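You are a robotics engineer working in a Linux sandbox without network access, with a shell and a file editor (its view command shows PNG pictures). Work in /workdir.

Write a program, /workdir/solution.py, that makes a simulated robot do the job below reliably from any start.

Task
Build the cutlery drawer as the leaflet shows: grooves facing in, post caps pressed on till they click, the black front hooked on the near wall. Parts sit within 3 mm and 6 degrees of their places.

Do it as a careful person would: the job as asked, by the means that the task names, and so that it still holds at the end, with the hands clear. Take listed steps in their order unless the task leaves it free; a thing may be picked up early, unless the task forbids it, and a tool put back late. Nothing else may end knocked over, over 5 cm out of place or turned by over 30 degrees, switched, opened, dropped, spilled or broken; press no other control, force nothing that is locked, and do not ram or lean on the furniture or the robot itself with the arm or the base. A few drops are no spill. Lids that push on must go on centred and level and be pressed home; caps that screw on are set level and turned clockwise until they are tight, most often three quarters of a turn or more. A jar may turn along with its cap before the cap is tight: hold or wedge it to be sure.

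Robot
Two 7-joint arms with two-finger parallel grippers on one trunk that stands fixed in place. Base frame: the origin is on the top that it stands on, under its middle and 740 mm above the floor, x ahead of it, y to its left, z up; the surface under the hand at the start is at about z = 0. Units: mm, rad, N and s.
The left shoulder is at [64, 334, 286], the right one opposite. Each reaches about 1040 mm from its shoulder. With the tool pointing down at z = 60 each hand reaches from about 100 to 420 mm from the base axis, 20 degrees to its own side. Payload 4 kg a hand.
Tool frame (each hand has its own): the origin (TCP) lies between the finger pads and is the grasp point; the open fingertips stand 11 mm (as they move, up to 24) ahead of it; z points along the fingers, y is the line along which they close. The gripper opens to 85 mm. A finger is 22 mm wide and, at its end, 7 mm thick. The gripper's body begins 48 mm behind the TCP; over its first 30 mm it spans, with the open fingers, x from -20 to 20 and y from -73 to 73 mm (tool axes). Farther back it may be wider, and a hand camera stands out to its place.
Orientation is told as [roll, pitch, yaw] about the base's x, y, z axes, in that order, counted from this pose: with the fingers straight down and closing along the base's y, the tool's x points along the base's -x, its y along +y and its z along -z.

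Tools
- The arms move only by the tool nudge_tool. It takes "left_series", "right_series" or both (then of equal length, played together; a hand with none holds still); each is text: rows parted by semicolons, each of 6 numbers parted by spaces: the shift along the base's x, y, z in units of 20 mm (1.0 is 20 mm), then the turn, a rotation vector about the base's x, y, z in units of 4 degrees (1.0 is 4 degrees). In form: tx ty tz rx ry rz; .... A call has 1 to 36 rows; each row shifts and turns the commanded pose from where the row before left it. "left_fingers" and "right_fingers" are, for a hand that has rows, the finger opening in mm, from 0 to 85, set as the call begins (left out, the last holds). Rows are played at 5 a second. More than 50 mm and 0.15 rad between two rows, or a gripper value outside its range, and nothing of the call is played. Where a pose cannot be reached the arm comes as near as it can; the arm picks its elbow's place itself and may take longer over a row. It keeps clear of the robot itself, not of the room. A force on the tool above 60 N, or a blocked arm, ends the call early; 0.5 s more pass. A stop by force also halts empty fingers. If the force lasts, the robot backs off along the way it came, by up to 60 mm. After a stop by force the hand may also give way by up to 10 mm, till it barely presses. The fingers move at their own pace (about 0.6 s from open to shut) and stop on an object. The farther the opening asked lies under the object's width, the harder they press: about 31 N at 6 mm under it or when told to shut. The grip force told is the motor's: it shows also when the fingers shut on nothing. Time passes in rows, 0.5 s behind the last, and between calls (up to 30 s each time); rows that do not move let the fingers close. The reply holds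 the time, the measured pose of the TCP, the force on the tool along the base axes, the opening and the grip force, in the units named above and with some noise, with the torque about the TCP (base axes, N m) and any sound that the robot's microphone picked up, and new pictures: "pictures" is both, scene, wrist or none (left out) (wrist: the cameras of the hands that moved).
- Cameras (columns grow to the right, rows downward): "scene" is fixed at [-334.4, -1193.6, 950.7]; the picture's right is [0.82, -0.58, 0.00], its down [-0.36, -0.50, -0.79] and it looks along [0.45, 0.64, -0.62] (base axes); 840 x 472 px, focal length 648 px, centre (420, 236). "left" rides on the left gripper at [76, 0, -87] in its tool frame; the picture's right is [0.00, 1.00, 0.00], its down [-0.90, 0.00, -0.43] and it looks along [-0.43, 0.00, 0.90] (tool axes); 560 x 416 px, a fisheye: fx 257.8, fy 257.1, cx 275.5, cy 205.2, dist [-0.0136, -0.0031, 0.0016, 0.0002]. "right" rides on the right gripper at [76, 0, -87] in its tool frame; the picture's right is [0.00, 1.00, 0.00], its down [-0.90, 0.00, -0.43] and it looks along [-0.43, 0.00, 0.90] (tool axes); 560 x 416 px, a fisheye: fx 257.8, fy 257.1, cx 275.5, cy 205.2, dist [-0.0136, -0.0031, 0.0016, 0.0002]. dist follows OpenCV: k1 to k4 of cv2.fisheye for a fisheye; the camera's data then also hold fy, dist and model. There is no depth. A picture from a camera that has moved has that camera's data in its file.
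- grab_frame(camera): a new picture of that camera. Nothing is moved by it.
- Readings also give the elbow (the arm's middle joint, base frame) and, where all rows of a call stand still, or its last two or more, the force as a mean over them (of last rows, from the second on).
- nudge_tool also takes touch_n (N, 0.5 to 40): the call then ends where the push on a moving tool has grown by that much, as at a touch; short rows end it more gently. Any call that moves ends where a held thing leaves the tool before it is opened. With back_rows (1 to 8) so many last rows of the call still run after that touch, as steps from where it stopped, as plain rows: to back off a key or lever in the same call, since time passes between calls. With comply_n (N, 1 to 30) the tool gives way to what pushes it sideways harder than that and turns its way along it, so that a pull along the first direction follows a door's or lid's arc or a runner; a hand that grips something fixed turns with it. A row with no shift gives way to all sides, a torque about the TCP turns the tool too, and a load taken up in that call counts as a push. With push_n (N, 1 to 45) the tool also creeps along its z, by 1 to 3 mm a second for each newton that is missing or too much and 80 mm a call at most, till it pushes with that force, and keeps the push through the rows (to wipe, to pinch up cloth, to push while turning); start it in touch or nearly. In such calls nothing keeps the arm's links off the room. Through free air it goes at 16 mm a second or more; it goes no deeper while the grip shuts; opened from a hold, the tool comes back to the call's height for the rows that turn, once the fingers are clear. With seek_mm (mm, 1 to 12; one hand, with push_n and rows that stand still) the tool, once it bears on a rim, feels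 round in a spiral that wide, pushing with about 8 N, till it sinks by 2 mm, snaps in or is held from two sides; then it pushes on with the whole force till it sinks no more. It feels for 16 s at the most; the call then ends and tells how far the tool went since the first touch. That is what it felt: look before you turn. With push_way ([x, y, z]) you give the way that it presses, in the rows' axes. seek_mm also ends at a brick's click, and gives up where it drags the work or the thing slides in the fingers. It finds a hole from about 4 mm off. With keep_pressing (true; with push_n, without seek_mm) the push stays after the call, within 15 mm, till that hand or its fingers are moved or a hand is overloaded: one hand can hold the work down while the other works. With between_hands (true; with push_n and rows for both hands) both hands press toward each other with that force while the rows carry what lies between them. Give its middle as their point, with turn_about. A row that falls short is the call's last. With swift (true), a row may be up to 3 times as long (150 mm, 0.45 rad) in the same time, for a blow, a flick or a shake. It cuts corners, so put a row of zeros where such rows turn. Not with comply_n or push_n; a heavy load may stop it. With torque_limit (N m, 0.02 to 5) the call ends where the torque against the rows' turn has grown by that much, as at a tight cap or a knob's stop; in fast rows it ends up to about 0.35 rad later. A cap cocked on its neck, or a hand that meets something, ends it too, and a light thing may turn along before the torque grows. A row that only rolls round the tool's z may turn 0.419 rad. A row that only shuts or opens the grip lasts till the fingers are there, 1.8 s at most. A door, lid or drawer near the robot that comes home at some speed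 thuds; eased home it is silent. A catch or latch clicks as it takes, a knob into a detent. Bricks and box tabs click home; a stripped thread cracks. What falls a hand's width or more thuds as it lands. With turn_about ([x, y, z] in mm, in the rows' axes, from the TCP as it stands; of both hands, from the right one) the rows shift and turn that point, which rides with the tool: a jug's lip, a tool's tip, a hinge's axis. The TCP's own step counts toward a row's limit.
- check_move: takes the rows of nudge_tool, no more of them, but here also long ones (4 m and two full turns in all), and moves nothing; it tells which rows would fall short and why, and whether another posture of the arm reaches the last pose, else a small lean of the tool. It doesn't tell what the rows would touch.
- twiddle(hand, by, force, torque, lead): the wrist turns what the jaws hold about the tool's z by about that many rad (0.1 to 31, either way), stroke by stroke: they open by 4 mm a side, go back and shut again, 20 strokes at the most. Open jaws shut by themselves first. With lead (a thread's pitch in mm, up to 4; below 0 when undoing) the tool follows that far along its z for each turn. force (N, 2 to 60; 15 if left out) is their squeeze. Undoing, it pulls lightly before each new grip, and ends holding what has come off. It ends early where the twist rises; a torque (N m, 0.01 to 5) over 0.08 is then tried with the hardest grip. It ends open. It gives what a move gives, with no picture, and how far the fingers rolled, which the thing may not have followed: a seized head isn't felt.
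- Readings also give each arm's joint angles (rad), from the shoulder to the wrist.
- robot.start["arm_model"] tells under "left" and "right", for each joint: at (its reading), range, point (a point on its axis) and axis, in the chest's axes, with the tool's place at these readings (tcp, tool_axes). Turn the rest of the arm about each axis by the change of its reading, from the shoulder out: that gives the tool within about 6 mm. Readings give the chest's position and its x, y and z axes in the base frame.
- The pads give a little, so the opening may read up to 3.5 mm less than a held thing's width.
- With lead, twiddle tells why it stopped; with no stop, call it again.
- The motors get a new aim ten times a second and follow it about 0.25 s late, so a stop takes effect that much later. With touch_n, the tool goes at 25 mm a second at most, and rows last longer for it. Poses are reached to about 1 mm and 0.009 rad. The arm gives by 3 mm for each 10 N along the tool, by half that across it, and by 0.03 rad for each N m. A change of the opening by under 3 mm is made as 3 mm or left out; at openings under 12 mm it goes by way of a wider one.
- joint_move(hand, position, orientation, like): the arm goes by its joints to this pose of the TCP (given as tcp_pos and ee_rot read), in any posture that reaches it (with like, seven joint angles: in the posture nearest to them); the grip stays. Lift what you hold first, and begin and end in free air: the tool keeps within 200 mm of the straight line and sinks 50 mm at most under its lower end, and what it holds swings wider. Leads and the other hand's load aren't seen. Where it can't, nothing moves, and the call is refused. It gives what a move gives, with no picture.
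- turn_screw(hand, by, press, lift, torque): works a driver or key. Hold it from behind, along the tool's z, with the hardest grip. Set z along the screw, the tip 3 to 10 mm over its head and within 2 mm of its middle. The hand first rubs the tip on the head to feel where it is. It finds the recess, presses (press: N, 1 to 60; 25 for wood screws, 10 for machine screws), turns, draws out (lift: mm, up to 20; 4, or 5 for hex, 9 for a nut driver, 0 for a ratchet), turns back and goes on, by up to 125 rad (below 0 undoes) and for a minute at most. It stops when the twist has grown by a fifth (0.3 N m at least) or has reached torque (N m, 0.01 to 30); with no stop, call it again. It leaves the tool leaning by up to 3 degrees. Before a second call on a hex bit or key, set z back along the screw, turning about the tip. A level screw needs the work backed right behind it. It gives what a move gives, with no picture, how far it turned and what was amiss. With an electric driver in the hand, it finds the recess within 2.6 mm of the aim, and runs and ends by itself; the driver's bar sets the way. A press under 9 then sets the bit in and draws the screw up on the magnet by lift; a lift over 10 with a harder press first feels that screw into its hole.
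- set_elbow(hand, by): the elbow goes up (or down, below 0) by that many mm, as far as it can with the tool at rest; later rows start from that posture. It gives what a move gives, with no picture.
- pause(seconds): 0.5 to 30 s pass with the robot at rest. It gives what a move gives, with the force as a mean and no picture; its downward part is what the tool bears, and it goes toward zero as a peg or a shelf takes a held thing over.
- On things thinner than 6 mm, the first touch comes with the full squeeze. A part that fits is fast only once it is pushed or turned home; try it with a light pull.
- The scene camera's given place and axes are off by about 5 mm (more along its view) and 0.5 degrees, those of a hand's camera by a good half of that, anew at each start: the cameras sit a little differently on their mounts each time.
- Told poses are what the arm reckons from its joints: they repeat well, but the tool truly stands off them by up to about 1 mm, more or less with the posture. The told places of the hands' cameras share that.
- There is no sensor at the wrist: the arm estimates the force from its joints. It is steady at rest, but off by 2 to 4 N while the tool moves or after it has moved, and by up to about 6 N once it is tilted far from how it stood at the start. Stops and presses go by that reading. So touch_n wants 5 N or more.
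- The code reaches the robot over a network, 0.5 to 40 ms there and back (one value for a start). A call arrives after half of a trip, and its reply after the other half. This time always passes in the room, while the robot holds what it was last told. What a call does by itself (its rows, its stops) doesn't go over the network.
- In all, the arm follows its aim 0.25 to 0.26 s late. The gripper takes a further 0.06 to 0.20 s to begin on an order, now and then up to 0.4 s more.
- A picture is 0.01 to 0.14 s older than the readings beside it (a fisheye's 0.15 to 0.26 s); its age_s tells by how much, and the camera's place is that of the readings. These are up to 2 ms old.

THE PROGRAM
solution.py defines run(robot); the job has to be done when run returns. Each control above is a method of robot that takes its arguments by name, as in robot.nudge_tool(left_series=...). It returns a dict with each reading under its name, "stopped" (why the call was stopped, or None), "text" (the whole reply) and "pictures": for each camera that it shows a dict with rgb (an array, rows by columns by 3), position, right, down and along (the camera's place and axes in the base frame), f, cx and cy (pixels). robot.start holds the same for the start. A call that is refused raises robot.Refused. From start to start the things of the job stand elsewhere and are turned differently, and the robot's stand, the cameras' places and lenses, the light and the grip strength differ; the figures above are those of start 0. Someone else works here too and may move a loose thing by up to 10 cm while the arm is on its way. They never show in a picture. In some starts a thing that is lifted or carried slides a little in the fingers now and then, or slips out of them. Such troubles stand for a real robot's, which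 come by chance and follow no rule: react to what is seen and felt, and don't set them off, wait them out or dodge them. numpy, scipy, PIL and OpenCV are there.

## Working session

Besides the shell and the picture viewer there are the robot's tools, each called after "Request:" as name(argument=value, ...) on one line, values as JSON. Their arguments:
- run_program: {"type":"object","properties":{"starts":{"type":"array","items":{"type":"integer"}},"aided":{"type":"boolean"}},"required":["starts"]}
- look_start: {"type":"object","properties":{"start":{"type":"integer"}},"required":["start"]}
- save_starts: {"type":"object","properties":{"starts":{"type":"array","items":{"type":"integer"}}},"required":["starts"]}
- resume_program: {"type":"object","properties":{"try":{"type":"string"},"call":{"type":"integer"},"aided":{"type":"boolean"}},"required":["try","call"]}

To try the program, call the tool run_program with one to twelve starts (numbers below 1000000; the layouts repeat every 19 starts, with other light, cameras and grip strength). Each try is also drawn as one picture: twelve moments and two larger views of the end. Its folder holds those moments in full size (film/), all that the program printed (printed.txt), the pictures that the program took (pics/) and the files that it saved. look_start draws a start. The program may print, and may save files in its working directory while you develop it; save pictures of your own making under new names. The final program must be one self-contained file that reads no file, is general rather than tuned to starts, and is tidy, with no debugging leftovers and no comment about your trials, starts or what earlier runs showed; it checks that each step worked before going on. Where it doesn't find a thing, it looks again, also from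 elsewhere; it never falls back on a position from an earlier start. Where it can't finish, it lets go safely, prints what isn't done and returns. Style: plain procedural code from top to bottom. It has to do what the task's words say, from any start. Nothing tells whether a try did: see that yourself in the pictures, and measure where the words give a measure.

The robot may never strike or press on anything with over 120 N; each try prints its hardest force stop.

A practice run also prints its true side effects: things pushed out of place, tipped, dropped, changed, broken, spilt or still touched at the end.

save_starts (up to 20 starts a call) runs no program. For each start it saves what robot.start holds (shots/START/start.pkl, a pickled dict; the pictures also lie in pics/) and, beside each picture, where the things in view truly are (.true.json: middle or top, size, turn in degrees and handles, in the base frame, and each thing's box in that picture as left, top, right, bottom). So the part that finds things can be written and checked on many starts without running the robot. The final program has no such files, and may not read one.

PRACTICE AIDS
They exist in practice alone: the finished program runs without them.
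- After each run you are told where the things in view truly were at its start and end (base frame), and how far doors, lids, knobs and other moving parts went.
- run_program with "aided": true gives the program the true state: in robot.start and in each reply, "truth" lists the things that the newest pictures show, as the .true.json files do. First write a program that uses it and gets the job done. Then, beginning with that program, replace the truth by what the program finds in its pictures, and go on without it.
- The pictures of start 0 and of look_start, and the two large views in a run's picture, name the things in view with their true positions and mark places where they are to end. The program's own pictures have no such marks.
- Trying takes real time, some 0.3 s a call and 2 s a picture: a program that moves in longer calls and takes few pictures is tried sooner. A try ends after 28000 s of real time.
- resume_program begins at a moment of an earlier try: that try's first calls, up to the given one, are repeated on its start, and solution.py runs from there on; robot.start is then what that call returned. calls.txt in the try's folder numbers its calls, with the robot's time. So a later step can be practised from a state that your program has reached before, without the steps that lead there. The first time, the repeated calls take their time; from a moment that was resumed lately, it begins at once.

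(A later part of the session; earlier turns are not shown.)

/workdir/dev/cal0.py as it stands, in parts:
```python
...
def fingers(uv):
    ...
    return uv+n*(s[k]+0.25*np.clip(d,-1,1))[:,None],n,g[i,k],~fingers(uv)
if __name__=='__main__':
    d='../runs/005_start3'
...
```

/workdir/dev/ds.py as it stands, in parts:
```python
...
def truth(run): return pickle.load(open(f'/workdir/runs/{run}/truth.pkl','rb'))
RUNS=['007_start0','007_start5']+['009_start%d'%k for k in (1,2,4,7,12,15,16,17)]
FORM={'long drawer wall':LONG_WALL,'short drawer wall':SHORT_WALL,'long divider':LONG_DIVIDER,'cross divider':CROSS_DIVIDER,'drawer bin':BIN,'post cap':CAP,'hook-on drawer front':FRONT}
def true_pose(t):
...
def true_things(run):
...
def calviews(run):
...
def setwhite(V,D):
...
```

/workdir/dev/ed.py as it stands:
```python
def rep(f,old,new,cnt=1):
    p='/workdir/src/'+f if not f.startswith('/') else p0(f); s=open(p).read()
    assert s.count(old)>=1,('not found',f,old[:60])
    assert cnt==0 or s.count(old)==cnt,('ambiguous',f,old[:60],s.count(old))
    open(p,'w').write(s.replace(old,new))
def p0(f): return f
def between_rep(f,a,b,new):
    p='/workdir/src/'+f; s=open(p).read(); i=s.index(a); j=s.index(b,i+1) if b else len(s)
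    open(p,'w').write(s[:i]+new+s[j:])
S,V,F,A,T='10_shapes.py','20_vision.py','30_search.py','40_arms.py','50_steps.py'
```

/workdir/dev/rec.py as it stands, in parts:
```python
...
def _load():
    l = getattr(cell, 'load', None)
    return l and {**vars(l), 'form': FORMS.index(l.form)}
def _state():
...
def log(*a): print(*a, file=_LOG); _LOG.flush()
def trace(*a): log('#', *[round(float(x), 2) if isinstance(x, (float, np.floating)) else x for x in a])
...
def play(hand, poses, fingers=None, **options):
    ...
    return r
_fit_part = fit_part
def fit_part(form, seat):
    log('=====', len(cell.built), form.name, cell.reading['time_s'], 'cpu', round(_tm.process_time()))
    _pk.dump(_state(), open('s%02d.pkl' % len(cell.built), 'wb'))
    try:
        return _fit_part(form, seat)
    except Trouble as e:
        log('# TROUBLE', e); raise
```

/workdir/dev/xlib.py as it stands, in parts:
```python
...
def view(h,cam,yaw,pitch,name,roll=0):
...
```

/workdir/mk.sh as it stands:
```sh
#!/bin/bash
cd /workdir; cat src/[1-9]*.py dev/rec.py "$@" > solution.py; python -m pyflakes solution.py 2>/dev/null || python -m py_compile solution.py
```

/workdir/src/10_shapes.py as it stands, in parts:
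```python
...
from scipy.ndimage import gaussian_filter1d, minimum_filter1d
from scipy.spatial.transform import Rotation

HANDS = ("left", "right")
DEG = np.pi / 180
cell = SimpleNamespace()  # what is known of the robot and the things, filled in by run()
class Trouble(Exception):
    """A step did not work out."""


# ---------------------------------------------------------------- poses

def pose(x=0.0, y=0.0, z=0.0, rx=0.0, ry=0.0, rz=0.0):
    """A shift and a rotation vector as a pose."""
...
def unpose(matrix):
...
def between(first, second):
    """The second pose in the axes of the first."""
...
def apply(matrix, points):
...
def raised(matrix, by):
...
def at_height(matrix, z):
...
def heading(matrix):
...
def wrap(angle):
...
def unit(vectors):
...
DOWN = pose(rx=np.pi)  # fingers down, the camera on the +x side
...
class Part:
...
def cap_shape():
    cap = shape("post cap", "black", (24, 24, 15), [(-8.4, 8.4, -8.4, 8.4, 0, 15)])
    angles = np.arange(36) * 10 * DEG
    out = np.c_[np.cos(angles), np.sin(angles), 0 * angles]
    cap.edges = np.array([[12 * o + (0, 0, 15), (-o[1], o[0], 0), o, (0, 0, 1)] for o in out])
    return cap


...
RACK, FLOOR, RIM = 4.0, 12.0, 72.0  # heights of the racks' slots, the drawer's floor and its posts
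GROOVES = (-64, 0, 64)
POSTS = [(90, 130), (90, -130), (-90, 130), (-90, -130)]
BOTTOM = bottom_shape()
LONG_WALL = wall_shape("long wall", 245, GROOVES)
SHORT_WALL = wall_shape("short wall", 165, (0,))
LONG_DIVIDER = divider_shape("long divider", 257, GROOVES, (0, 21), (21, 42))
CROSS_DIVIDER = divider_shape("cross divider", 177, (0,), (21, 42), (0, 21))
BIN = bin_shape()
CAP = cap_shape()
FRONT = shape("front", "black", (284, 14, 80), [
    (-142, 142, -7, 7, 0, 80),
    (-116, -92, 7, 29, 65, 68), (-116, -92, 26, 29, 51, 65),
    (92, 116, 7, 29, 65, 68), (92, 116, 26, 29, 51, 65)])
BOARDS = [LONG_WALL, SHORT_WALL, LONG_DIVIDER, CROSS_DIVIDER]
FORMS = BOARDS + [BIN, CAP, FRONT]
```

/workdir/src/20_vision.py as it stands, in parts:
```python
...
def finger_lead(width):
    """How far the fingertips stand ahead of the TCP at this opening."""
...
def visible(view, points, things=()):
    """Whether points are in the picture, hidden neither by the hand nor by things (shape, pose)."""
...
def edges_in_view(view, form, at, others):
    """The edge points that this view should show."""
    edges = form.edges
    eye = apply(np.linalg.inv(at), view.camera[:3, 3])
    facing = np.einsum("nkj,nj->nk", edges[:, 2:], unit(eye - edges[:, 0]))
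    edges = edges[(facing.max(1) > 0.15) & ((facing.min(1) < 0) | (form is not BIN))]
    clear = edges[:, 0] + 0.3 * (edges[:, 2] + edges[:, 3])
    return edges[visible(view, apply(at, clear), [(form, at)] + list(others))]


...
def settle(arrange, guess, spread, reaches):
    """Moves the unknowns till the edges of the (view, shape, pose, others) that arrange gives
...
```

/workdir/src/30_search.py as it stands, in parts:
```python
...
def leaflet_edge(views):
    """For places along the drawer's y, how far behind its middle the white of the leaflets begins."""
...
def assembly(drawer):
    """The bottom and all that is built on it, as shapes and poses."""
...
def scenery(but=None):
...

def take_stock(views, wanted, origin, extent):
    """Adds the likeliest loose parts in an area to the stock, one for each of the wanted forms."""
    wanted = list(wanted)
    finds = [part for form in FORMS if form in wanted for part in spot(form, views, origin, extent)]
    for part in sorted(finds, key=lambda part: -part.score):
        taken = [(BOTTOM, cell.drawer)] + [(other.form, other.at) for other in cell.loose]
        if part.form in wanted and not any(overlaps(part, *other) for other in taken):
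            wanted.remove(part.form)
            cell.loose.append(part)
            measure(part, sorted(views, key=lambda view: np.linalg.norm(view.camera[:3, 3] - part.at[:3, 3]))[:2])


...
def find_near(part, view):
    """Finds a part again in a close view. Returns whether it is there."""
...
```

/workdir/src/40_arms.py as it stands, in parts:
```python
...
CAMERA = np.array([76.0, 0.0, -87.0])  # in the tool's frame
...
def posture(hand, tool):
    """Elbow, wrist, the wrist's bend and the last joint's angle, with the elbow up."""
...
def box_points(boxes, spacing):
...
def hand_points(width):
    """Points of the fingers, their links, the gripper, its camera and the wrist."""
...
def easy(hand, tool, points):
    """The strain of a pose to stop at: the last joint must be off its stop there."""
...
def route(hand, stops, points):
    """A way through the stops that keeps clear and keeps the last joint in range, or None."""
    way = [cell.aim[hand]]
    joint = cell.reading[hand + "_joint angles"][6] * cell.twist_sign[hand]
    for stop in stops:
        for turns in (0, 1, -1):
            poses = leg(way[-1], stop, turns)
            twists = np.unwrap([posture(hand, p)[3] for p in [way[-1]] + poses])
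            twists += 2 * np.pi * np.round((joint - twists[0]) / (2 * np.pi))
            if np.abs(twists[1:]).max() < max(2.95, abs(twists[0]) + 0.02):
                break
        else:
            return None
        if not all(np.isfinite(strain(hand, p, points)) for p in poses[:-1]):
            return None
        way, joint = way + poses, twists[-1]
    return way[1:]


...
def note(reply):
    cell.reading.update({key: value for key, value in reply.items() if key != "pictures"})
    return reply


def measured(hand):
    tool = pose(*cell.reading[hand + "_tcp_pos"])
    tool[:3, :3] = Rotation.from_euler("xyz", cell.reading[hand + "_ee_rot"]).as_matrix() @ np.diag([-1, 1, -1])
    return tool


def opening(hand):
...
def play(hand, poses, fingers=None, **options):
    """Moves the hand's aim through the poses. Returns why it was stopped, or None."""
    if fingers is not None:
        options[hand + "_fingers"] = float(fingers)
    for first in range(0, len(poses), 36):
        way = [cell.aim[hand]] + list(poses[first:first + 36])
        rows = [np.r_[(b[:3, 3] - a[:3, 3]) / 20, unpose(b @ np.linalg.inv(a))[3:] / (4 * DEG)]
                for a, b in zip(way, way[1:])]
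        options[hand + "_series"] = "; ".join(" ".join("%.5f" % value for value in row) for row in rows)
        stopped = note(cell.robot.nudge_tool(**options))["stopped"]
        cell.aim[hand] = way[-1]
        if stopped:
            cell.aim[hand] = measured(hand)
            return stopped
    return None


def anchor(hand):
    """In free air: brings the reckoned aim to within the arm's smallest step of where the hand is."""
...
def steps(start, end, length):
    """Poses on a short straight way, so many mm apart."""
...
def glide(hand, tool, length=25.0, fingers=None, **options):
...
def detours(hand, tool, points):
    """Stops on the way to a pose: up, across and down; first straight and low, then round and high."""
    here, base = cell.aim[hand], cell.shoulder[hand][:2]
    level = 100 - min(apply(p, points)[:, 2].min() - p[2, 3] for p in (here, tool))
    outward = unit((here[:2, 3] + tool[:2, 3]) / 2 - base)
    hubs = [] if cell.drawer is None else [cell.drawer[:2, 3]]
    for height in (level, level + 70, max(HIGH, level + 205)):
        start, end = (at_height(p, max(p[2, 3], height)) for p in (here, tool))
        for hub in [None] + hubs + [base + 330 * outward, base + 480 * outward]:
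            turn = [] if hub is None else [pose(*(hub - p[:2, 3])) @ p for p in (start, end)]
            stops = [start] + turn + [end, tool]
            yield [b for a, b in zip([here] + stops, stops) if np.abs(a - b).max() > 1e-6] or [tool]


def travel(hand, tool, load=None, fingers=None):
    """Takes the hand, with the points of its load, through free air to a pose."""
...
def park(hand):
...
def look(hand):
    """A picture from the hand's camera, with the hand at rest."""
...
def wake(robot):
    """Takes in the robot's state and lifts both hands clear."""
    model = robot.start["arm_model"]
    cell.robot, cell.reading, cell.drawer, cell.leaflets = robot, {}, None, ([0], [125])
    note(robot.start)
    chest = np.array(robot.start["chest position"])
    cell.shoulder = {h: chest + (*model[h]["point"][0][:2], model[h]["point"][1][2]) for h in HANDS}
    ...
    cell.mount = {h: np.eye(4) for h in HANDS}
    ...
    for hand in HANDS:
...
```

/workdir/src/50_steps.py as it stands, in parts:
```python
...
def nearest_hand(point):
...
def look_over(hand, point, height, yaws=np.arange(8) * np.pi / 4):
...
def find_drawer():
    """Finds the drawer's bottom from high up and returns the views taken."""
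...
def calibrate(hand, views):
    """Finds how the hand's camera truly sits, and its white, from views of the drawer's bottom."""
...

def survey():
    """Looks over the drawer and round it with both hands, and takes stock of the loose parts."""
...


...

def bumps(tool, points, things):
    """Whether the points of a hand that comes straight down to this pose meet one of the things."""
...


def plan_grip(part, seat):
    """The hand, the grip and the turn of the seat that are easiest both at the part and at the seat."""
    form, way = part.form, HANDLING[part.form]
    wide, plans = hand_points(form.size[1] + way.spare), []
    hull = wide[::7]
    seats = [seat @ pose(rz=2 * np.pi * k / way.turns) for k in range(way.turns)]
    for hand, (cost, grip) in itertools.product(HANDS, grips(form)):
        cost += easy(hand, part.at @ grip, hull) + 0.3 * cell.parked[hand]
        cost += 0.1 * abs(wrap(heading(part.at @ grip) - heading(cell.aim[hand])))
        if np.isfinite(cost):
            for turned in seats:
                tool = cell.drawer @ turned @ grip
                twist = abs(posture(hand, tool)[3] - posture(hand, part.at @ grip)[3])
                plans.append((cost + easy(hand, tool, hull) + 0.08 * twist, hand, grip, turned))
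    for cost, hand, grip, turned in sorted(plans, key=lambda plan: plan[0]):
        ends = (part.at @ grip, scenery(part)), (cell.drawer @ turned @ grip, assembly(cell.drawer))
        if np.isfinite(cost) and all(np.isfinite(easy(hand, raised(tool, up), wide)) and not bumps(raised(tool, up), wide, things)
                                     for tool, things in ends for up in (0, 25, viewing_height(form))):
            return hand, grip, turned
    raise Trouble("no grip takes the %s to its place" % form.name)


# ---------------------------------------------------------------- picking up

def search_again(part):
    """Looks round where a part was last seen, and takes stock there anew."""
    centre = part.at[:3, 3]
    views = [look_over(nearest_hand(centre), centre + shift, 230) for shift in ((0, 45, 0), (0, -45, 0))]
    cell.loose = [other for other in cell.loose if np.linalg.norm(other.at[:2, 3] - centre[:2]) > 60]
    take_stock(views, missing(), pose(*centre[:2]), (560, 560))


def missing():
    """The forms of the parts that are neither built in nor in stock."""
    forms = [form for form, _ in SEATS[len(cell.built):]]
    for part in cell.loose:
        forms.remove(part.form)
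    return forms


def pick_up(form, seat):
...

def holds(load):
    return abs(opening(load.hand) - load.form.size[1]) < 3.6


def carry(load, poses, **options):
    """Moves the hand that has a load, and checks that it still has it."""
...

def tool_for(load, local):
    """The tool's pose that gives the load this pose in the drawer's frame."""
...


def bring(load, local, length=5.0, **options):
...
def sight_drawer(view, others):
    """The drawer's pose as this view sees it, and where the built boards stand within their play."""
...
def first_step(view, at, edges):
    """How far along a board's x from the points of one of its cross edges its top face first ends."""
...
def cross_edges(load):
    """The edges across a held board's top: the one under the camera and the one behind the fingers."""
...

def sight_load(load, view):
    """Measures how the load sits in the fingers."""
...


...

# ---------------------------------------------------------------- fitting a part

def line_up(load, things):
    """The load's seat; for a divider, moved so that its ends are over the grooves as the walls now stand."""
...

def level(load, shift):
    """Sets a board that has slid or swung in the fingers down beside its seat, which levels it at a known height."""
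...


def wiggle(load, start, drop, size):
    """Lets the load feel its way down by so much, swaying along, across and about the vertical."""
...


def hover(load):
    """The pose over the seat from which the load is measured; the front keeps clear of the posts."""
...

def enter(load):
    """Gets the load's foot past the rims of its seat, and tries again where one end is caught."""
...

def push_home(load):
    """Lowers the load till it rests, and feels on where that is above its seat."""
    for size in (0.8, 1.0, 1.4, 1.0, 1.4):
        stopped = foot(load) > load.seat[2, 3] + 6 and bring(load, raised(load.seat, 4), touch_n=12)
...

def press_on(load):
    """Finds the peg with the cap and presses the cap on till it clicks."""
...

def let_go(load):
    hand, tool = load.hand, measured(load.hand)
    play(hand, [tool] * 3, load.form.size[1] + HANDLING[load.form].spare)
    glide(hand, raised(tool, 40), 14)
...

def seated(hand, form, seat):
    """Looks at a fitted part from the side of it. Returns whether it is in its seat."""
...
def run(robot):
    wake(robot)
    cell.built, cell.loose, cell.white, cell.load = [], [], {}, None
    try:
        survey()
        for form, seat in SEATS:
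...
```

View /workdir/pics/a.png

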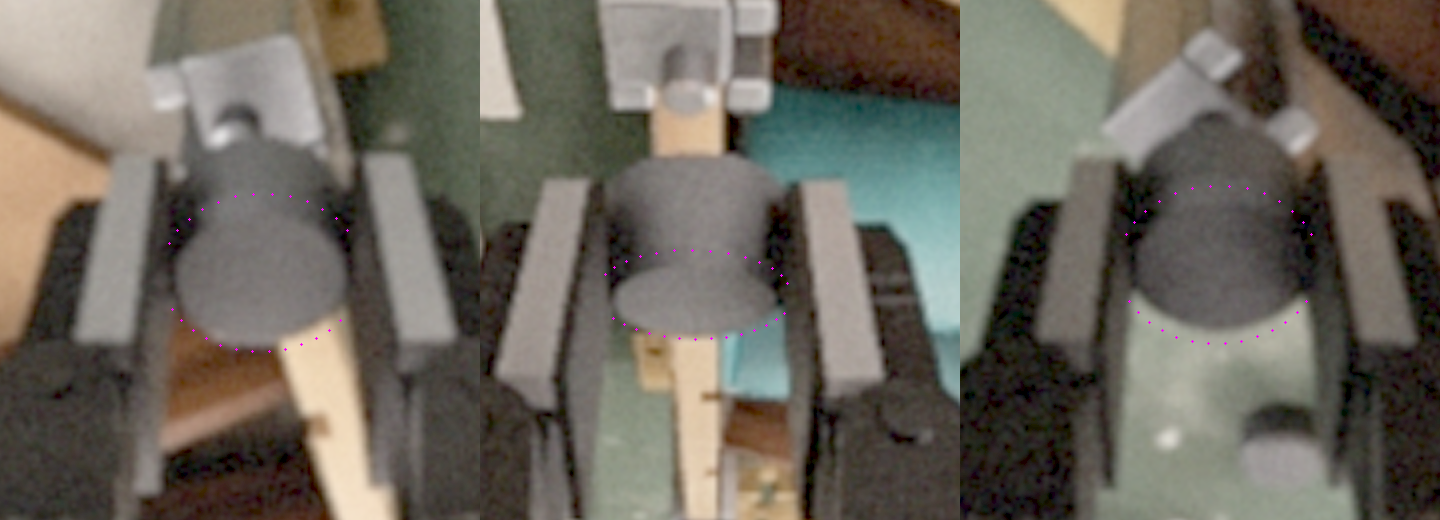

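```bash
cd /workdir && cat > /tmp/t5.py <<'EOF'
exec(open('/workdir/dev/ds.py').read())
import collections
res=collections.defaultdict(list)
angles = np.arange(36) * 10 * DEG
out = np.c_[np.cos(angles), np.sin(angles), 0 * angles]
for run in RUNS:
    V=calviews(run); D,things=true_things(run); setwhite(V,D)
    for f,at in things:
        if f is not CAP: continue
        for v in V:
            d=v.camera[:3,3]-at[:3,3]
            if np.linalg.norm(d)>330 or not visible(v,apply(at,CAP.edges[:,0]),[(BOTTOM,D)]).all(): continue
            u=unit(d*(1,1,0))
            for r,foot in ((12,0),(11.3,0),(10.7,0),(11.3,1),(10.7,1)):
                e=[[r * o + (0, 0, 15), (-o[1], o[0], 0), o, (0, 0, 1)] for o in out]
                if foot: e+=[[12 * o + (0, 0, 0.3), (-o[1], o[0], 0), o, (0, 0, -1)] for o in out]
                CAP.edges=np.array(e)
                if foot:
                    eye=apply(np.linalg.inv(at),v.camera[:3,3]); e=CAP.edges
                    facing = np.einsum("nkj,nj->nk", e[:, 2:], unit(eye - e[:, 0])); CAP.edges=e[facing.min(1)<0]
                x,e,found=settle(lambda x:[(v,CAP,at@pose(*x),())],(1,-1,0),(5,5,0),(8,5,3,2,1.5))
                err=at[:3,:3]@x
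                res[r,foot].append((err@u,np.cross(u,err)[2],found.mean(),np.hypot(*d[:2])/d[2]))
for k,a in res.items():
    a=np.array(a); print(k,len(a),np.round(np.median(a,0),2),np.round(np.percentile(np.abs(a[:,:2]),90,axis=0),2),np.round(np.percentile(a[:,2],10),2))
EOF
python /tmp/t5.py
```

```text
(12, 0) 77 [ 1.4  -0.83  0.75  0.84] [2.56 2.39] 0.56
(11.3, 0) 77 [ 1.4  -0.46  0.92  0.84] [2.56 1.72] 0.81
(10.7, 0) 77 [ 0.82 -0.24  0.81  0.84] [2.05 1.74] 0.6
(11.3, 1) 77 [ 1.35 -0.15  0.56  0.84] [2.25 1.65] 0.55
(10.7, 1) 77 [ 0.62 -0.22  0.58  0.84] [1.72 1.6 ] 0.55
```

```bash
cd /workdir && cp -r src src_012 && cat > /tmp/e1.py <<'EOF'
exec(open('/workdir/dev/ed.py').read())
rep(S,"[[12 * o + (0, 0, 15)","[[11 * o + (0, 0, 15)")
rep(S,"from scipy.spatial.transform","from scipy.optimize import linear_sum_assignment\nfrom scipy.spatial.transform")
rep(S,'''FORMS = BOARDS + [BIN, CAP, FRONT]
''','''FORMS = BOARDS + [BIN, CAP, FRONT]
SEATS = {  # the leaflet's steps in order, in the drawer's frame
    LONG_WALL: [pose(90, 0, FLOOR, rz=np.pi / 2), pose(-90, 0, FLOOR, rz=-np.pi / 2)],
    SHORT_WALL: [pose(0, 130, FLOOR, rz=np.pi), pose(0, -130, FLOOR)],
    LONG_DIVIDER: [pose(0, 0, FLOOR, rz=np.pi / 2)],
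    CROSS_DIVIDER: [pose(0, y, FLOOR) for y in GROOVES],
    BIN: [pose(-44, 32, FLOOR), pose(44, -32, FLOOR)],
    CAP: [pose(x, y, RIM) for x, y in POSTS],
    FRONT: [pose(-110, 0, 7, rz=-np.pi / 2)]}
''')
rep(V,"    edges = edges[(facing.max(1) > 0.15) & ((facing.min(1) < 0) | (form is not BIN))]","    edges = edges[(facing.max(1) > 0.15) & ((facing.min(1) < 0) | (form.name != BIN.name))]")
rep(F,'''def take_stock(views, wanted, origin, extent):
    """Adds the likeliest loose parts in an area to the stock, one for each of the wanted forms."""
    wanted = list(wanted)
''','''def free_seats(form):
    taken = [seat[:3, 3] for _, seat in cell.built]
    return [seat for seat in SEATS[form] if not any(np.allclose(seat[:3, 3], place) for place in taken)]


def in_stock(form):
    return [part for part in cell.loose if part.form is form]


def take_stock(views, origin, extent):
    """Adds the likeliest loose parts in an area to the stock, as many of each form as are missing."""
    wanted = [form for form in FORMS for _ in free_seats(form)[len(in_stock(form)):]]
''')
rep(A,"    level = 100 - min(","    level = 108 - min(")
between_rep(T,"def survey():","def bumps(",'''def bench_spots(hand, shift=(0, 0, 0)):
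    """The places round the drawer, on this hand's side, where parts are looked for."""
    spots = [(0, -440, 0), (-110, -290, 0), (-180, -80, 0), (-180, 90, 0), (-90, 325, 0), (50, 325, 0)]
    return [point for point in apply(cell.drawer, np.add(spots, shift)) if nearest_hand(point) == hand]


def survey():
    """Looks over the drawer and round it with both hands, and takes stock of the loose parts."""
    views = find_drawer()
    for hand in HANDS[::-1]:
        spots, middle = bench_spots(hand), cell.drawer[:3, 3]
        views += [look_over(hand, point, 240, [0]) for point in spots if point[1] < middle[1]]
        for yaw, height in ((np.pi / 2, 215), (0, 130), (-np.pi / 2, 215)):
            views.append(look_over(hand, middle, height, [heading(cell.drawer) + yaw]))
        views += [look_over(hand, point, 240, [0]) for point in spots if point[1] >= middle[1]]
        calibrate(hand, [view for view in views if view.hand == hand])
    cell.leaflets = leaflet_edge(views)
    take_stock(views, cell.drawer @ pose(-100, -40), (620, 1300))


def search_near(centre):
    """Looks round a place from two sides, and takes stock there anew."""
    views = [look_over(nearest_hand(centre), centre + shift, 230) for shift in ((0, 45, 0), (0, -45, 0))]
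    cell.loose = [part for part in cell.loose if np.linalg.norm(part.at[:2, 3] - centre[:2]) > 110]
    take_stock(views, pose(*centre[:2]), (560, 560))


def search_bench(attempt):
    """Looks over the whole bench again, from other places at each attempt."""
    shift = apply(pose(rz=2.1 * attempt), (0, 70, 0))
    views = [look_over(hand, point, 290) for hand in HANDS[::-1] for point in bench_spots(hand, shift)]
    cell.loose = []
    take_stock(views, cell.drawer @ pose(-100, -40), (760, 1500))


# ---------------------------------------------------------------- choosing a grip

def handling(depth, spare, offsets, tilt, turns, rims):
    return SimpleNamespace(depth=depth, spare=spare, offsets=offsets, tilt=tilt, turns=turns, rims=rims)


# For each form: how far down the fingertips take it and how much wider they open; where along it they may
# take it (towards the camera, best first) and at what tilt the camera has its ends or grooves in view;
# in how many turns it fits its seat; and the heights of its foot at which it has something to enter.
HANDLING = {
    LONG_WALL: handling(26, 18, (0, 12, -12), 0, 1, (RIM,)),
    SHORT_WALL: handling(24, 18, (-6, -14, 8), 0, 1, (RIM,)),
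    LONG_DIVIDER: handling(24, 20, (0, 12, -12), 0, 2, (RIM,)),
    CROSS_DIVIDER: handling(22, 20, (17, -17), 9, 2, (RIM,)),
    BIN: handling(12, 16, (0, 15, -15), 0, 2, (RIM, 54)),
    CAP: handling(12, 16, (0,), 0, 12, ()),
    FRONT: handling(12, 20, (0, 15, -15, 30, -30), 0, 1, (21,))}
TILTS = (0, 5, -5, 9, -9, 16, -16, 24, -24, 32, -32, 40, -40, 47, -47)


def grips(form):
    """Tool poses in the part's frame, each with a cost and the width that is gripped."""
    way = HANDLING[form]
    places = [(1.2 * np.sqrt(rank), pose(offset), form.size[1]) for rank, offset in enumerate(way.offsets)]
    if form is BIN:  # or by one of its walls
        places += [(4, pose(*side * np.array(wall[:2]), rz=wall[2]), 2.2)
                   for wall in ((38.4, 0, np.pi / 2), (0, 26.4, 0)) for side in (-1, 1)]
    turns = np.arange(0, 360, 15 if form is CAP else 180) * DEG
    for (cost, place, width), turn, tilt in itertools.product(places, turns, TILTS):
        height = form.size[2] - way.depth + 11 * abs(np.sin(tilt * DEG))
        tips = pose(rz=turn) @ place @ pose(z=height, ry=tilt * DEG)
        yield cost + abs(tilt - way.tilt) / 8, tips @ DOWN @ pose(z=-finger_lead(width)), width


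def lookout(part, grip):
    """The pose over a grip from which the camera has the part in view; of a board, the top face alone."""
    form, above = part.form, raised(grip, 65 + part.form.size[0] / 6)
    eye, limit = apply(above, CAMERA)[0], form.size[0] / 2 - 14
    return part.at @ pose((np.clip(eye, -limit, limit) - eye) * (form in BOARDS)) @ above


''')
between_rep(T,"def plan_grip(","def holds(",'''def plan_grip(part, seat):
    """The hand, the grip and the turn of the seat that are easiest both at the part and at the seat, or None."""
    form, way, plans = part.form, HANDLING[part.form], []
    seats = [seat @ pose(rz=2 * np.pi * k / way.turns) for k in range(way.turns)]
    hull = hand_points(form.size[1] + way.spare)[::7]
    for hand, (cost, grip, width) in itertools.product(HANDS, grips(form)):
        cost += easy(hand, part.at @ grip, hull) + 0.3 * cell.parked[hand]
        cost += 0.1 * abs(wrap(heading(part.at @ grip) - heading(cell.aim[hand])))
        for turned in seats if np.isfinite(cost) else ():
            tool = cell.drawer @ turned @ grip
            twist = abs(posture(hand, tool)[3] - posture(hand, part.at @ grip)[3])
            plans.append(SimpleNamespace(cost=cost + easy(hand, tool, hull) + 0.08 * twist,
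                                         part=part, hand=hand, grip=grip, width=width, seat=turned))
    for plan in sorted(plans, key=lambda plan: plan.cost):
        points, take, put = hand_points(plan.width + way.spare), part.at @ plan.grip, cell.drawer @ plan.seat @ plan.grip
        stops = [(tool, scenery(part)) for tool in (take, raised(take, 25), raised(take, 70), lookout(part, plan.grip))]
        stops += [(raised(put, up), assembly(cell.drawer)) for up in (0, 25, 85)]
        if np.isfinite(plan.cost) and all(np.isfinite(easy(plan.hand, tool, points)) and not bumps(tool, points, things)
                                          for tool, things in stops):
            return plan
    return None


def next_plan(form):
    """Shares the parts of this form out among their free seats, and returns the plan for the first."""
    plans = [[plan_grip(part, seat) for part in in_stock(form)] for seat in free_seats(form)]
    pairs = linear_sum_assignment(np.array([[plan.cost if plan else 1e3 for plan in row] for row in plans]))
    chosen = [plans[seat][part] for seat, part in zip(*pairs) if plans[seat][part]]
    if not chosen:
        raise Lost("no %s was found that a hand can take to its place" % form.name)
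    return chosen[0]


# ---------------------------------------------------------------- picking up and putting back

def approach(form):
    """Goes to a part of this form and measures it from close by. Returns the plan for it."""
    plan = next_plan(form)
    for _ in range(6):
        part, hand, above = plan.part, plan.hand, lookout(plan.part, plan.grip)
        travel(hand, above, fingers=max(45, plan.width + HANDLING[form].spare))
        if not find_near(part, look(hand)):
            search_near(part.at[:3, 3])
            plan = next_plan(form)
            continue
        trace("pre", form.name, hand, np.round(unpose(part.at), 2), np.round(unpose(between(DOWN, plan.grip)), 2), plan.width)
        plan = plan_grip(part, plan.seat) or next_plan(form)
        change = unpose(between(above, lookout(plan.part, plan.grip)))
        if plan.hand == hand and np.linalg.norm(change[:3]) < 15 and np.linalg.norm(change[3:]) < 0.2:
            return plan
    raise Lost("the %s is not clearly seen" % form.name)


def pick_up(load):
    """Takes the part as planned and lifts it. The plan becomes the load, and tells how the part is held."""
    hand, way, tool = load.hand, HANDLING[load.part.form], load.part.at @ load.grip
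    ready = [raised(tool, 60), raised(tool, way.depth + 4)]
    play(hand, steps(cell.aim[hand], ready[0], 25), load.width + way.spare)
    stopped = glide(hand, ready[1], 25)
    anchor(hand)
    if stopped or glide(hand, tool, 5, touch_n=7):
        raise Trouble("the fingers met something on their way to the %s" % load.part.form.name)
    play(hand, [tool] * 3, max(0, load.width - 8))
    miss = unpose(between(tool, measured(hand))) * (1, 0, 1, 0, 1, 0)  # the jaws centre it sideways
    load.form, load.held = load.part.form, np.linalg.inv(load.grip @ pose(*miss))
    load.drawer, load.origin, cell.load = cell.drawer, measured(hand), load
    cell.loose.remove(load.part)
    carry(load, steps(tool, raised(tool, 20), 7) + steps(raised(tool, 20), raised(tool, 100), 27))


''')
rep(T,'''    return abs(opening(load.hand) - load.form.size[1]) < 3.6
''','''    return abs(opening(load.hand) - load.width) < min(3.6, 0.6 * load.width)
''')
rep(T,'''def tool_for(load, local):''','''def transport(load, tool):
    travel(load.hand, tool, apply(load.held, box_points(load.form.boxes, 30)))
    if not holds(load):
        raise Trouble("the %s is not in the fingers" % load.form.name)


def let_go(load):
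    hand, tool = load.hand, measured(load.hand)
    play(hand, [tool] * 3, load.width + HANDLING[load.form].spare)
    cell.load = None
    glide(hand, raised(tool, 40), 14)
    anchor(hand)


def put_back(load):
    """Stands the load where it was taken from, which sets it upright again."""
    tool = cell.aim[load.hand]
    carry(load, steps(tool, at_height(tool, max(tool[2, 3], load.origin[2, 3] + 125)), 10))
    transport(load, raised(load.origin, 125))
    carry(load, steps(cell.aim[load.hand], raised(load.origin, 50), 25))
    carry(load, steps(cell.aim[load.hand], raised(load.origin, -14), 4), touch_n=10)
    let_go(load)
    cell.loose.append(load.part)


def tool_for(load, local):''')
between_rep(T,"def sight_load(","# ---------------------------------------------------------------- fitting a part",'''def fit_in_hand(load, view, edges, spread):
    """How far the load lies from where it is reckoned, in the tool's axes, going by these of its edges."""
    form = replace(load.form, edges=edges)
    values, _, found = settle(lambda v: [(view, form, view.tool @ pose(*v) @ load.held, ())],
                              np.zeros(6), spread, (6, 4, 3, 2) if load.form in BOARDS else (14, 8, 4, 2))
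    trace("held", np.round(values[:3], 2), np.round(values[3:] / DEG, 2), len(found), round(found.mean(), 2))
    return values


def sight_load(load, view):
    """Measures where the load sits in the fingers, taking it to be level and at its height."""
    form, edges = load.form, load.form.edges
    if form in BOARDS:
        sides = (edges[:, 0, 2] == form.size[2]) & (edges[:, 1, 0] != 0) & (np.abs(edges[:, 0, 1]) == form.size[1] / 2)
        load.held = pose(*fit_in_hand(load, view, edges[sides], (0, 1, 0, 0, 0, 0.008))) @ load.held
        shift = first_step(view, view.tool @ load.held, cross_edges(load)[0])
        trace("shift", shift * np.sign(load.held[0, 0]))
        load.held = load.held @ pose(shift)
    else:
        load.held = pose(*fit_in_hand(load, view, edges, (2, 1, 0, 0, 0, 0.008))) @ load.held


def sag(load, view):
    """How much lower than reckoned the load's ends lie; of a board, the end behind the fingers."""
    at = view.tool @ load.held
    if load.form not in BOARDS:
        truly = pose(*fit_in_hand(load, view, load.form.edges, (1, 0.5, 4, 0.002, 0.06, 0.004))) @ load.held
        ends = np.outer((-0.5, 0.5), load.form.size * (1, 0, 0))
        return (apply(at, ends) - apply(view.tool @ truly, ends))[:, 2]
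    edges = cross_edges(load)[1]
    ray = apply(np.linalg.inv(at), view.camera[:3, 3]) - edges[0, 0]
    shift = first_step(view, at, edges)
    return np.array([shift * ray[2] / (ray[0] - shift)])


''')
between_rep(T,"def level(","def wiggle(","")
between_rep(T,"def enter(","def push_home(",'''def enter(load, size):
    """Gets the load's foot past the rims of its seat, and checks that neither end was caught there."""
    form, held = load.form, load.held
    for aside in (0, 16, -16):  # against another background, if it seems to have slid
        if aside:
            bring(load, raised(hover(load), 10) @ pose(0, aside), 12)
        view, load.held = look(load.hand), held
        sight_load(load, view)
        before = sag(load, view)
        trace("sag", np.round(before, 1))
        if np.abs(before).max() < 3 * size:
            break
    else:
        raise Trouble("the %s has slid in the fingers" % form.name)
    things = sight_drawer(view, [(form, view.tool @ load.held)])
    load.drawer = things[0][1]
    if aside:
        bring(load, hover(load), 12)
    for rim in HANDLING[form].rims:
        entry = at_height(line_up(load, things), rim + 1.5)
        if bring(load, raised(entry, 3) @ pose(0, -3.5 * (form is FRONT)), touch_n=12):
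            raise Trouble("the %s met something above its place" % form.name)
        anchor(load.hand)
        bring(load, entry)
        wiggle(load, entry, 10.5, size)
        swing = sag(load, look(load.hand)) - before
        trace("entered", rim, foot(load) - rim, "swing", np.round(swing, 1))
        if foot(load) + 0.85 * np.abs(swing).max() > rim - 4.5:
            raise Trouble("the %s does not go into its place" % form.name)


''')
rep(T,"for size in (0.8, 1.0, 1.4, 1.0, 1.4):","for size in (0.8, 1.2, 1.5):")
between_rep(T,"def let_go(load):\n    hand, tool = load.hand, measured(load.hand)\n    play(hand, [tool] * 3, load.form.size[1]","def seated(","")
between_rep(T,"def fit_part(",None,'''def recover():
    """After a step that did not work out: puts back what is held, or looks for what was lost."""
    load = cell.load
    if load and holds(load):
        put_back(load)
    elif load:
        lost_at = (measured(load.hand) @ load.held)[:3, 3]
        let_go(load)
        trace("LOST", np.round(lost_at))
        search_near(lost_at * (1, 1, 0))
    for hand in HANDS:
        if measured(hand)[2, 3] < 130:
            glide(hand, at_height(measured(hand), 130), 12)
            anchor(hand)


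def fit_part(form):
    """Fits one part of this form, trying again where a step fails."""
    for attempt in range(7):
        try:
            recover()
            load = approach(form)
            pick_up(load)
            transport(load, tool_for(load, hover(load)))
            if form is CAP:
                press_on(load)
            else:
                enter(load, 1 + 0.15 * min(attempt, 4))
                push_home(load)
            let_go(load)
            if not seated(load.hand, form, load.seat):
                raise Trouble("the %s is not seen in its place" % form.name)
            cell.built.append((form, load.seat))
            return
        except Trouble as trouble:
            trace("TROUBLE", trouble)
            reason = trouble
            if isinstance(trouble, Lost):
                search_bench(attempt)
    raise reason


def run(robot):
    wake(robot)
    try:
        survey()
        for form in SEATS:
            while free_seats(form):
                fit_part(form)
    except Trouble as trouble:
        print("Not done:", trouble)
        print("Not built in:", ", ".join(form.name for form in SEATS for _ in free_seats(form)))
    for step in [recover] + [lambda hand=hand: park(hand) for hand in HANDS]:
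        try:
            step()
        except Trouble as trouble:
            print("Not done:", trouble)
''')
rep(S,'''    """A step did not work out."""
''','''    """A step did not work out."""


class Lost(Trouble):
    """A part is not where it was thought to be."""
''')
rep(A,"    note(robot.start)\n","    cell.built, cell.loose, cell.white, cell.load = [], [], {}, None\n    note(robot.start)\n")
s=open('/workdir/dev/rec.py').read()
s=s.replace("return l and {**vars(l), 'form': FORMS.index(l.form)}","return l and {**vars(l), 'form': FORMS.index(l.form), 'part': l.part.at}")
i=s.index("_fit_part = fit_part")
s=s[:i]+'''_fit_part = fit_part
def fit_part(form):
    log('=====', len(cell.built), form.name, cell.reading['time_s'], 'cpu', round(_tm.process_time()))
    _pk.dump(_state(), open('s%02d.pkl' % len(cell.built), 'wb'))
    return _fit_part(form)
'''
open('/workdir/dev/rec.py','w').write(s)
EOF
python /tmp/e1.py && ./mk.sh && ls shots | head -30 && python - <<'EOF'
import json,glob
for f in sorted(glob.glob('/workdir/shots/3/*/*.true.json')+glob.glob('/workdir/shots/3/*.true.json')):
    d=json.load(open(f)); print(f, str(d)[:500])
EOF
```

```text
0
1
10
11
12
13
14
15
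16
17
18
2
3
4
5
6
7
8
9
/workdir/shots/3/pics/000_left.true.json {'time_s': 0.0, 'things': [{'name': 'long drawer wall', 'centre': [290.0, 45.0, 34.0], 'size': [245.0, 10.0, 60.0], 'yaw': -90.0, 'tilt': 0, 'foot_top_z': [4.0, 64.0], 'box': [245, 79, 456, 109]}, {'name': 'short drawer wall', 'centre': [260.0, -480.0, 34.0], 'size': [165.0, 10.0, 60.0], 'yaw': 180.0, 'tilt': 0, 'foot_top_z': [4.0, 64.0], 'box': [-10, 32, 69, 166]}, {'name': 'drawer bin', 'centre': [424.0, -491.0, 28.0], 'size': [55.0, 79.0, 56.0], 'yaw': -11.0, 'tilt': 0, 'foot_top_z': [0.0, 56
/workdir/shots/3/pics/000_right.true.json {'time_s': 0.0, 'things': [{'name': 'long drawer wall', 'centre': [290.0, 45.0, 34.0], 'size': [245.0, 10.0, 60.0], 'yaw': -90.0, 'tilt': 0, 'foot_top_z': [4.0, 64.0], 'box': [536, 99, 553, 116]}, {'name': 'short drawer wall', 'centre': [260.0, -480.0, 34.0], 'size': [165.0, 10.0, 60.0], 'yaw': 180.0, 'tilt': 0, 'foot_top_z': [4.0, 64.0], 'box': [344, -41, 435, 100]}, {'name': 'drawer bin', 'centre': [424.0, -491.0, 28.0], 'size': [55.0, 79.0, 56.0], 'yaw': -11.0, 'tilt': 0, 'foot_top_z': [0.0, 
/workdir/shots/3/pics/000_scene.true.json {'time_s': 0.0, 'things': [{'name': 'long drawer wall', 'centre': [290.0, 45.0, 34.0], 'size': [245.0, 10.0, 60.0], 'yaw': -90.0, 'tilt': 0, 'foot_top_z': [4.0, 64.0], 'box': [276, 124, 330, 191]}, {'name': 'short drawer wall', 'centre': [260.0, -480.0, 34.0], 'size': [165.0, 10.0, 60.0], 'yaw': 180.0, 'tilt': 0, 'foot_top_z': [4.0, 64.0], 'box': [375, 273, 474, 346]}, {'name': 'drawer bin', 'centre': [424.0, -491.0, 28.0], 'size': [55.0, 79.0, 56.0], 'yaw': -11.0, 'tilt': 0, 'foot_top_z': [0.0,
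```

```bash
cd /workdir && cat > dev/fake.py <<'EOF'
# kinematic stub: checks planning and routes on all layouts
exec(open('/workdir/dev/ds.py').read())
import json
def trace(*a):
    if a[0]=='TROUBLE': OUT.append('!!%s'%a[1])
def layout(k):
    th={}
    for f in glob.glob(f'/workdir/shots/{k}/pics/*.true.json'):
        for t in json.load(open(f))['things']: th[t['name'],tuple(t['centre'])]=t
    for run in RUNS:
        if run.endswith('start%d'%k):
            for t in truth(run)['things']:
                if not any(n==t['name'] and np.linalg.norm(np.subtract(c,t['centre']))<110*(n in('long drawer wall',))*0+5 for n,c in th) and t['name'] in('post cap','drawer bin'): th[t['name'],tuple(t['centre'])]=t
    D=(340,-280) if k in (0,2,3,7,8,15,18) else (340,220) if k==5 else (390,170)
    things=[(FORM[t['name']],true_pose(t)) for t in th.values() if t['name'] in FORM and t['name'] in('post cap','drawer bin')]
    P=pose(*D)
    things+=[(LONG_WALL,P@pose(x,325,4,rz=np.pi/2)) for x in(-50,5)]+[(LONG_DIVIDER,P@pose(60,325,4,rz=np.pi/2)),(FRONT,P@pose(-131.5,325,4,rz=-np.pi/2))]
    things+=[(SHORT_WALL,P@pose(-80,y,4)) for y in(-200,-244)]+[(CROSS_DIVIDER,P@pose(-80,y,4)) for y in(-288,-332,-376)]
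    return P,things
class Fake:
    Refused=RuntimeError
    def __init__(s,k):
        s.start=pickle.load(open(f'/workdir/shots/{k}/start.pkl','rb')); s.r={a:b for a,b in s.start.items() if a!='pictures'}; s.rows=0
    def nudge_tool(s,**o):
        for h in HANDS:
            if h+'_series' not in o: continue
            T=measured(h); j=s.r[h+'_joint angles'][6]*cell.twist_sign[h]; tw=posture(h,T)[3]
            j=tw+2*np.pi*np.round((j-tw)/2/np.pi)
            for row in o[h+'_series'].split(';'):
                v=np.array(row.split(),float); s.rows+=1
                assert np.linalg.norm(v[:3])*20<=50 and np.linalg.norm(v[3:])*4*DEG<=0.15,row
                T[:3,3]+=v[:3]*20; T[:3,:3]=pose(0,0,0,*(v[3:]*4*DEG))[:3,:3]@T[:3,:3]
                t2=posture(h,T)[3]; j+=wrap(t2-tw); tw=t2
                if abs(j)>3.03: OUT.append('!!twist%.2f'%j)
            s.r[h+'_tcp_pos']=T[:3,3]; s.r[h+'_ee_rot']=Rotation.from_matrix(T[:3,:3]@np.diag([-1,1,-1])).as_euler('xyz')
            s.r[h+'_joint angles']=[0]*6+[j*cell.twist_sign[h]]; s.rows+=2.5
            if h+'_fingers' in o:
                w=o[h+'_fingers']; s.r[h+'_width']=max(w,PLAN[0].width) if PLAN else w
        return {**s.r,'stopped':None,'text':'snap','pictures':{}}
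PLAN=[]; OUT=[]
_pick=pick_up
def pick_up(load):
    PLAN[:]=[load]; g=load.grip
    OUT.append('%s%s%d'%(load.hand[0],'p' if load.width<3 else '',round(np.arccos(-g[2,2])/DEG))); _pick(load)
def look(hand): return SimpleNamespace(hand=hand,tool=measured(hand))
def find_near(part,view): return True
def sight_load(load,view): pass
def sag(load,view): return np.zeros(1)
def sight_drawer(view,others): return assembly(cell.drawer)
def seated(hand,form,seat):
    across = seat[:3, 1] * (-np.sign(seat[:3, 3] @ seat[:3, 1]) or 1.0)
    look_over(hand, apply(cell.drawer, seat[:3, 3] + 70 * across), 200, heading(cell.aim[hand]) + np.arange(8) * np.pi / 4); return True
def spot_drawer(view): return 1,WORLD[0]
def calibrate(hand,views): pass
def leaflet_edge(views): return LEAF
def take_stock(views,origin,extent): cell.loose=[Part(f,a) for f,a in WORLD[1]] if not cell.built else cell.loose
LEAF=([0],[125])
def simulate(k,world=None):
    global WORLD
    WORLD=list(world or layout(k)); OUT.clear(); PLAN.clear()
    things=WORLD[1]
    for f,n,xy in((CAP,4,[(-170,-60),(-170,0),(-170,60),(-170,110)]),(BIN,2,[(50,-300),(50,-400)])):
        for p in xy[sum(g is f for g,_ in things):]: things.append((f,WORLD[0]@pose(*p))); OUT.append('+')
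    r=Fake(k); t0=time.time(); run(r); print(k,' '.join(OUT),'| t %d cpu %d'%(r.rows/5,time.time()-t0),flush=True)
if __name__=='__main__':
    for k in map(int,sys.argv[1:]): simulate(k)
EOF
(python dev/fake.py 0 1 2 3 4 5 6 7 8 9 > /tmp/f1.txt 2>&1 & python dev/fake.py 10 11 12 13 14 15 16 17 18 > /tmp/f2.txt 2>&1; wait); cat /tmp/f1.txt /tmp/f2.txt | cut -c1-250
```

```text
0 r0 l0 r5 r0 r0 r9 r9 r0 r0 l0 r24 l0 r9 l0 | t 463 cpu 11
1 l0 l0 l0 l0 l0 l9 l9 l0 r0 l9 r0 r0 r0 l0 | t 447 cpu 16
2 r0 l0 r5 r0 r0 r9 r9 r0 r0 l0 r16 l0 l16 l0 | t 467 cpu 9
3 r0 l0 r5 r0 r0 r9 r9 r0 r0 l5 r24 l0 l16 l0 | t 461 cpu 10
4 l0 l0 l0 l0 l0 l9 l9 l0 l0 l0 r0 r0 r0 l0 | t 437 cpu 16
5 l0 l5 l0 l0 l0 l9 l9 lp24 l0 l16 r0 r5 r0 l5 | t 430 cpu 13
6 l0 l0 l0 l0 l0 l9 l9 l0 l0 l5 r0 r0 r0 l0 | t 436 cpu 16
7 r0 l0 r5 r0 r0 r9 r9 r0 r0 l0 r16 l0 l24 l0 | t 475 cpu 9
8 r0 l0 r5 r0 r0 r9 r9 r0 r0 l5 r32 l0 l16 l0 | t 456 cpu 11
9 l0 l0 l0 l0 l0 l9 l9 l0 r0 l0 r0 r0 r0 l0 | t 451 cpu 18
10 l0 l0 l0 l0 l0 l9 l9 l0 r0 l9 r0 r0 r0 l0 | t 451 cpu 17
11 l0 l0 l0 l0 l0 l9 l9 r0 r0 l0 r0 r0 r0 l0 | t 451 cpu 20
12 l0 l0 l0 l0 l0 l9 l9 l0 r0 l0 r0 r0 r0 l0 | t 444 cpu 16
13 l0 l0 l0 l0 l0 l9 l9 l0 r0 l5 r0 r0 r0 l0 | t 448 cpu 17
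14 l0 l0 l0 l0 l0 l9 l9 l0 r0 l5 r0 r0 r0 l0 | t 450 cpu 17
15 r0 l0 r5 r0 r0 r9 r9 r0 r0 l0 r16 l0 l16 l0 | t 463 cpu 15
16 l0 l0 l0 l0 l0 l9 l9 l0 r0 l0 r0 r0 r0 l0 | t 442 cpu 17
17 l0 l0 l0 l0 l0 l9 l9 r0 r0 l5 r0 r0 r0 l0 | t 454 cpu 19
18 r0 l0 r5 r0 r0 r9 r9 r0 r0 l0 r16 l0 l16 l0 | t 460 cpu 15
```

```bash
cd /workdir && python - <<'EOF'
exec(open('/workdir/dev/ed.py').read())
rep(F,"taken = [seat[:3, 3] for _, seat in cell.built]","taken = [seat[:3, 3] for other, seat in cell.built if other is form]")
EOF
python dev/fake.py 0 && ./mk.sh
```

```text
0 r0 l0 r5 r0 r0 r9 r9 r9 r0 r0 l0 r24 l0 r9 l0 | t 490 cpu 11
```

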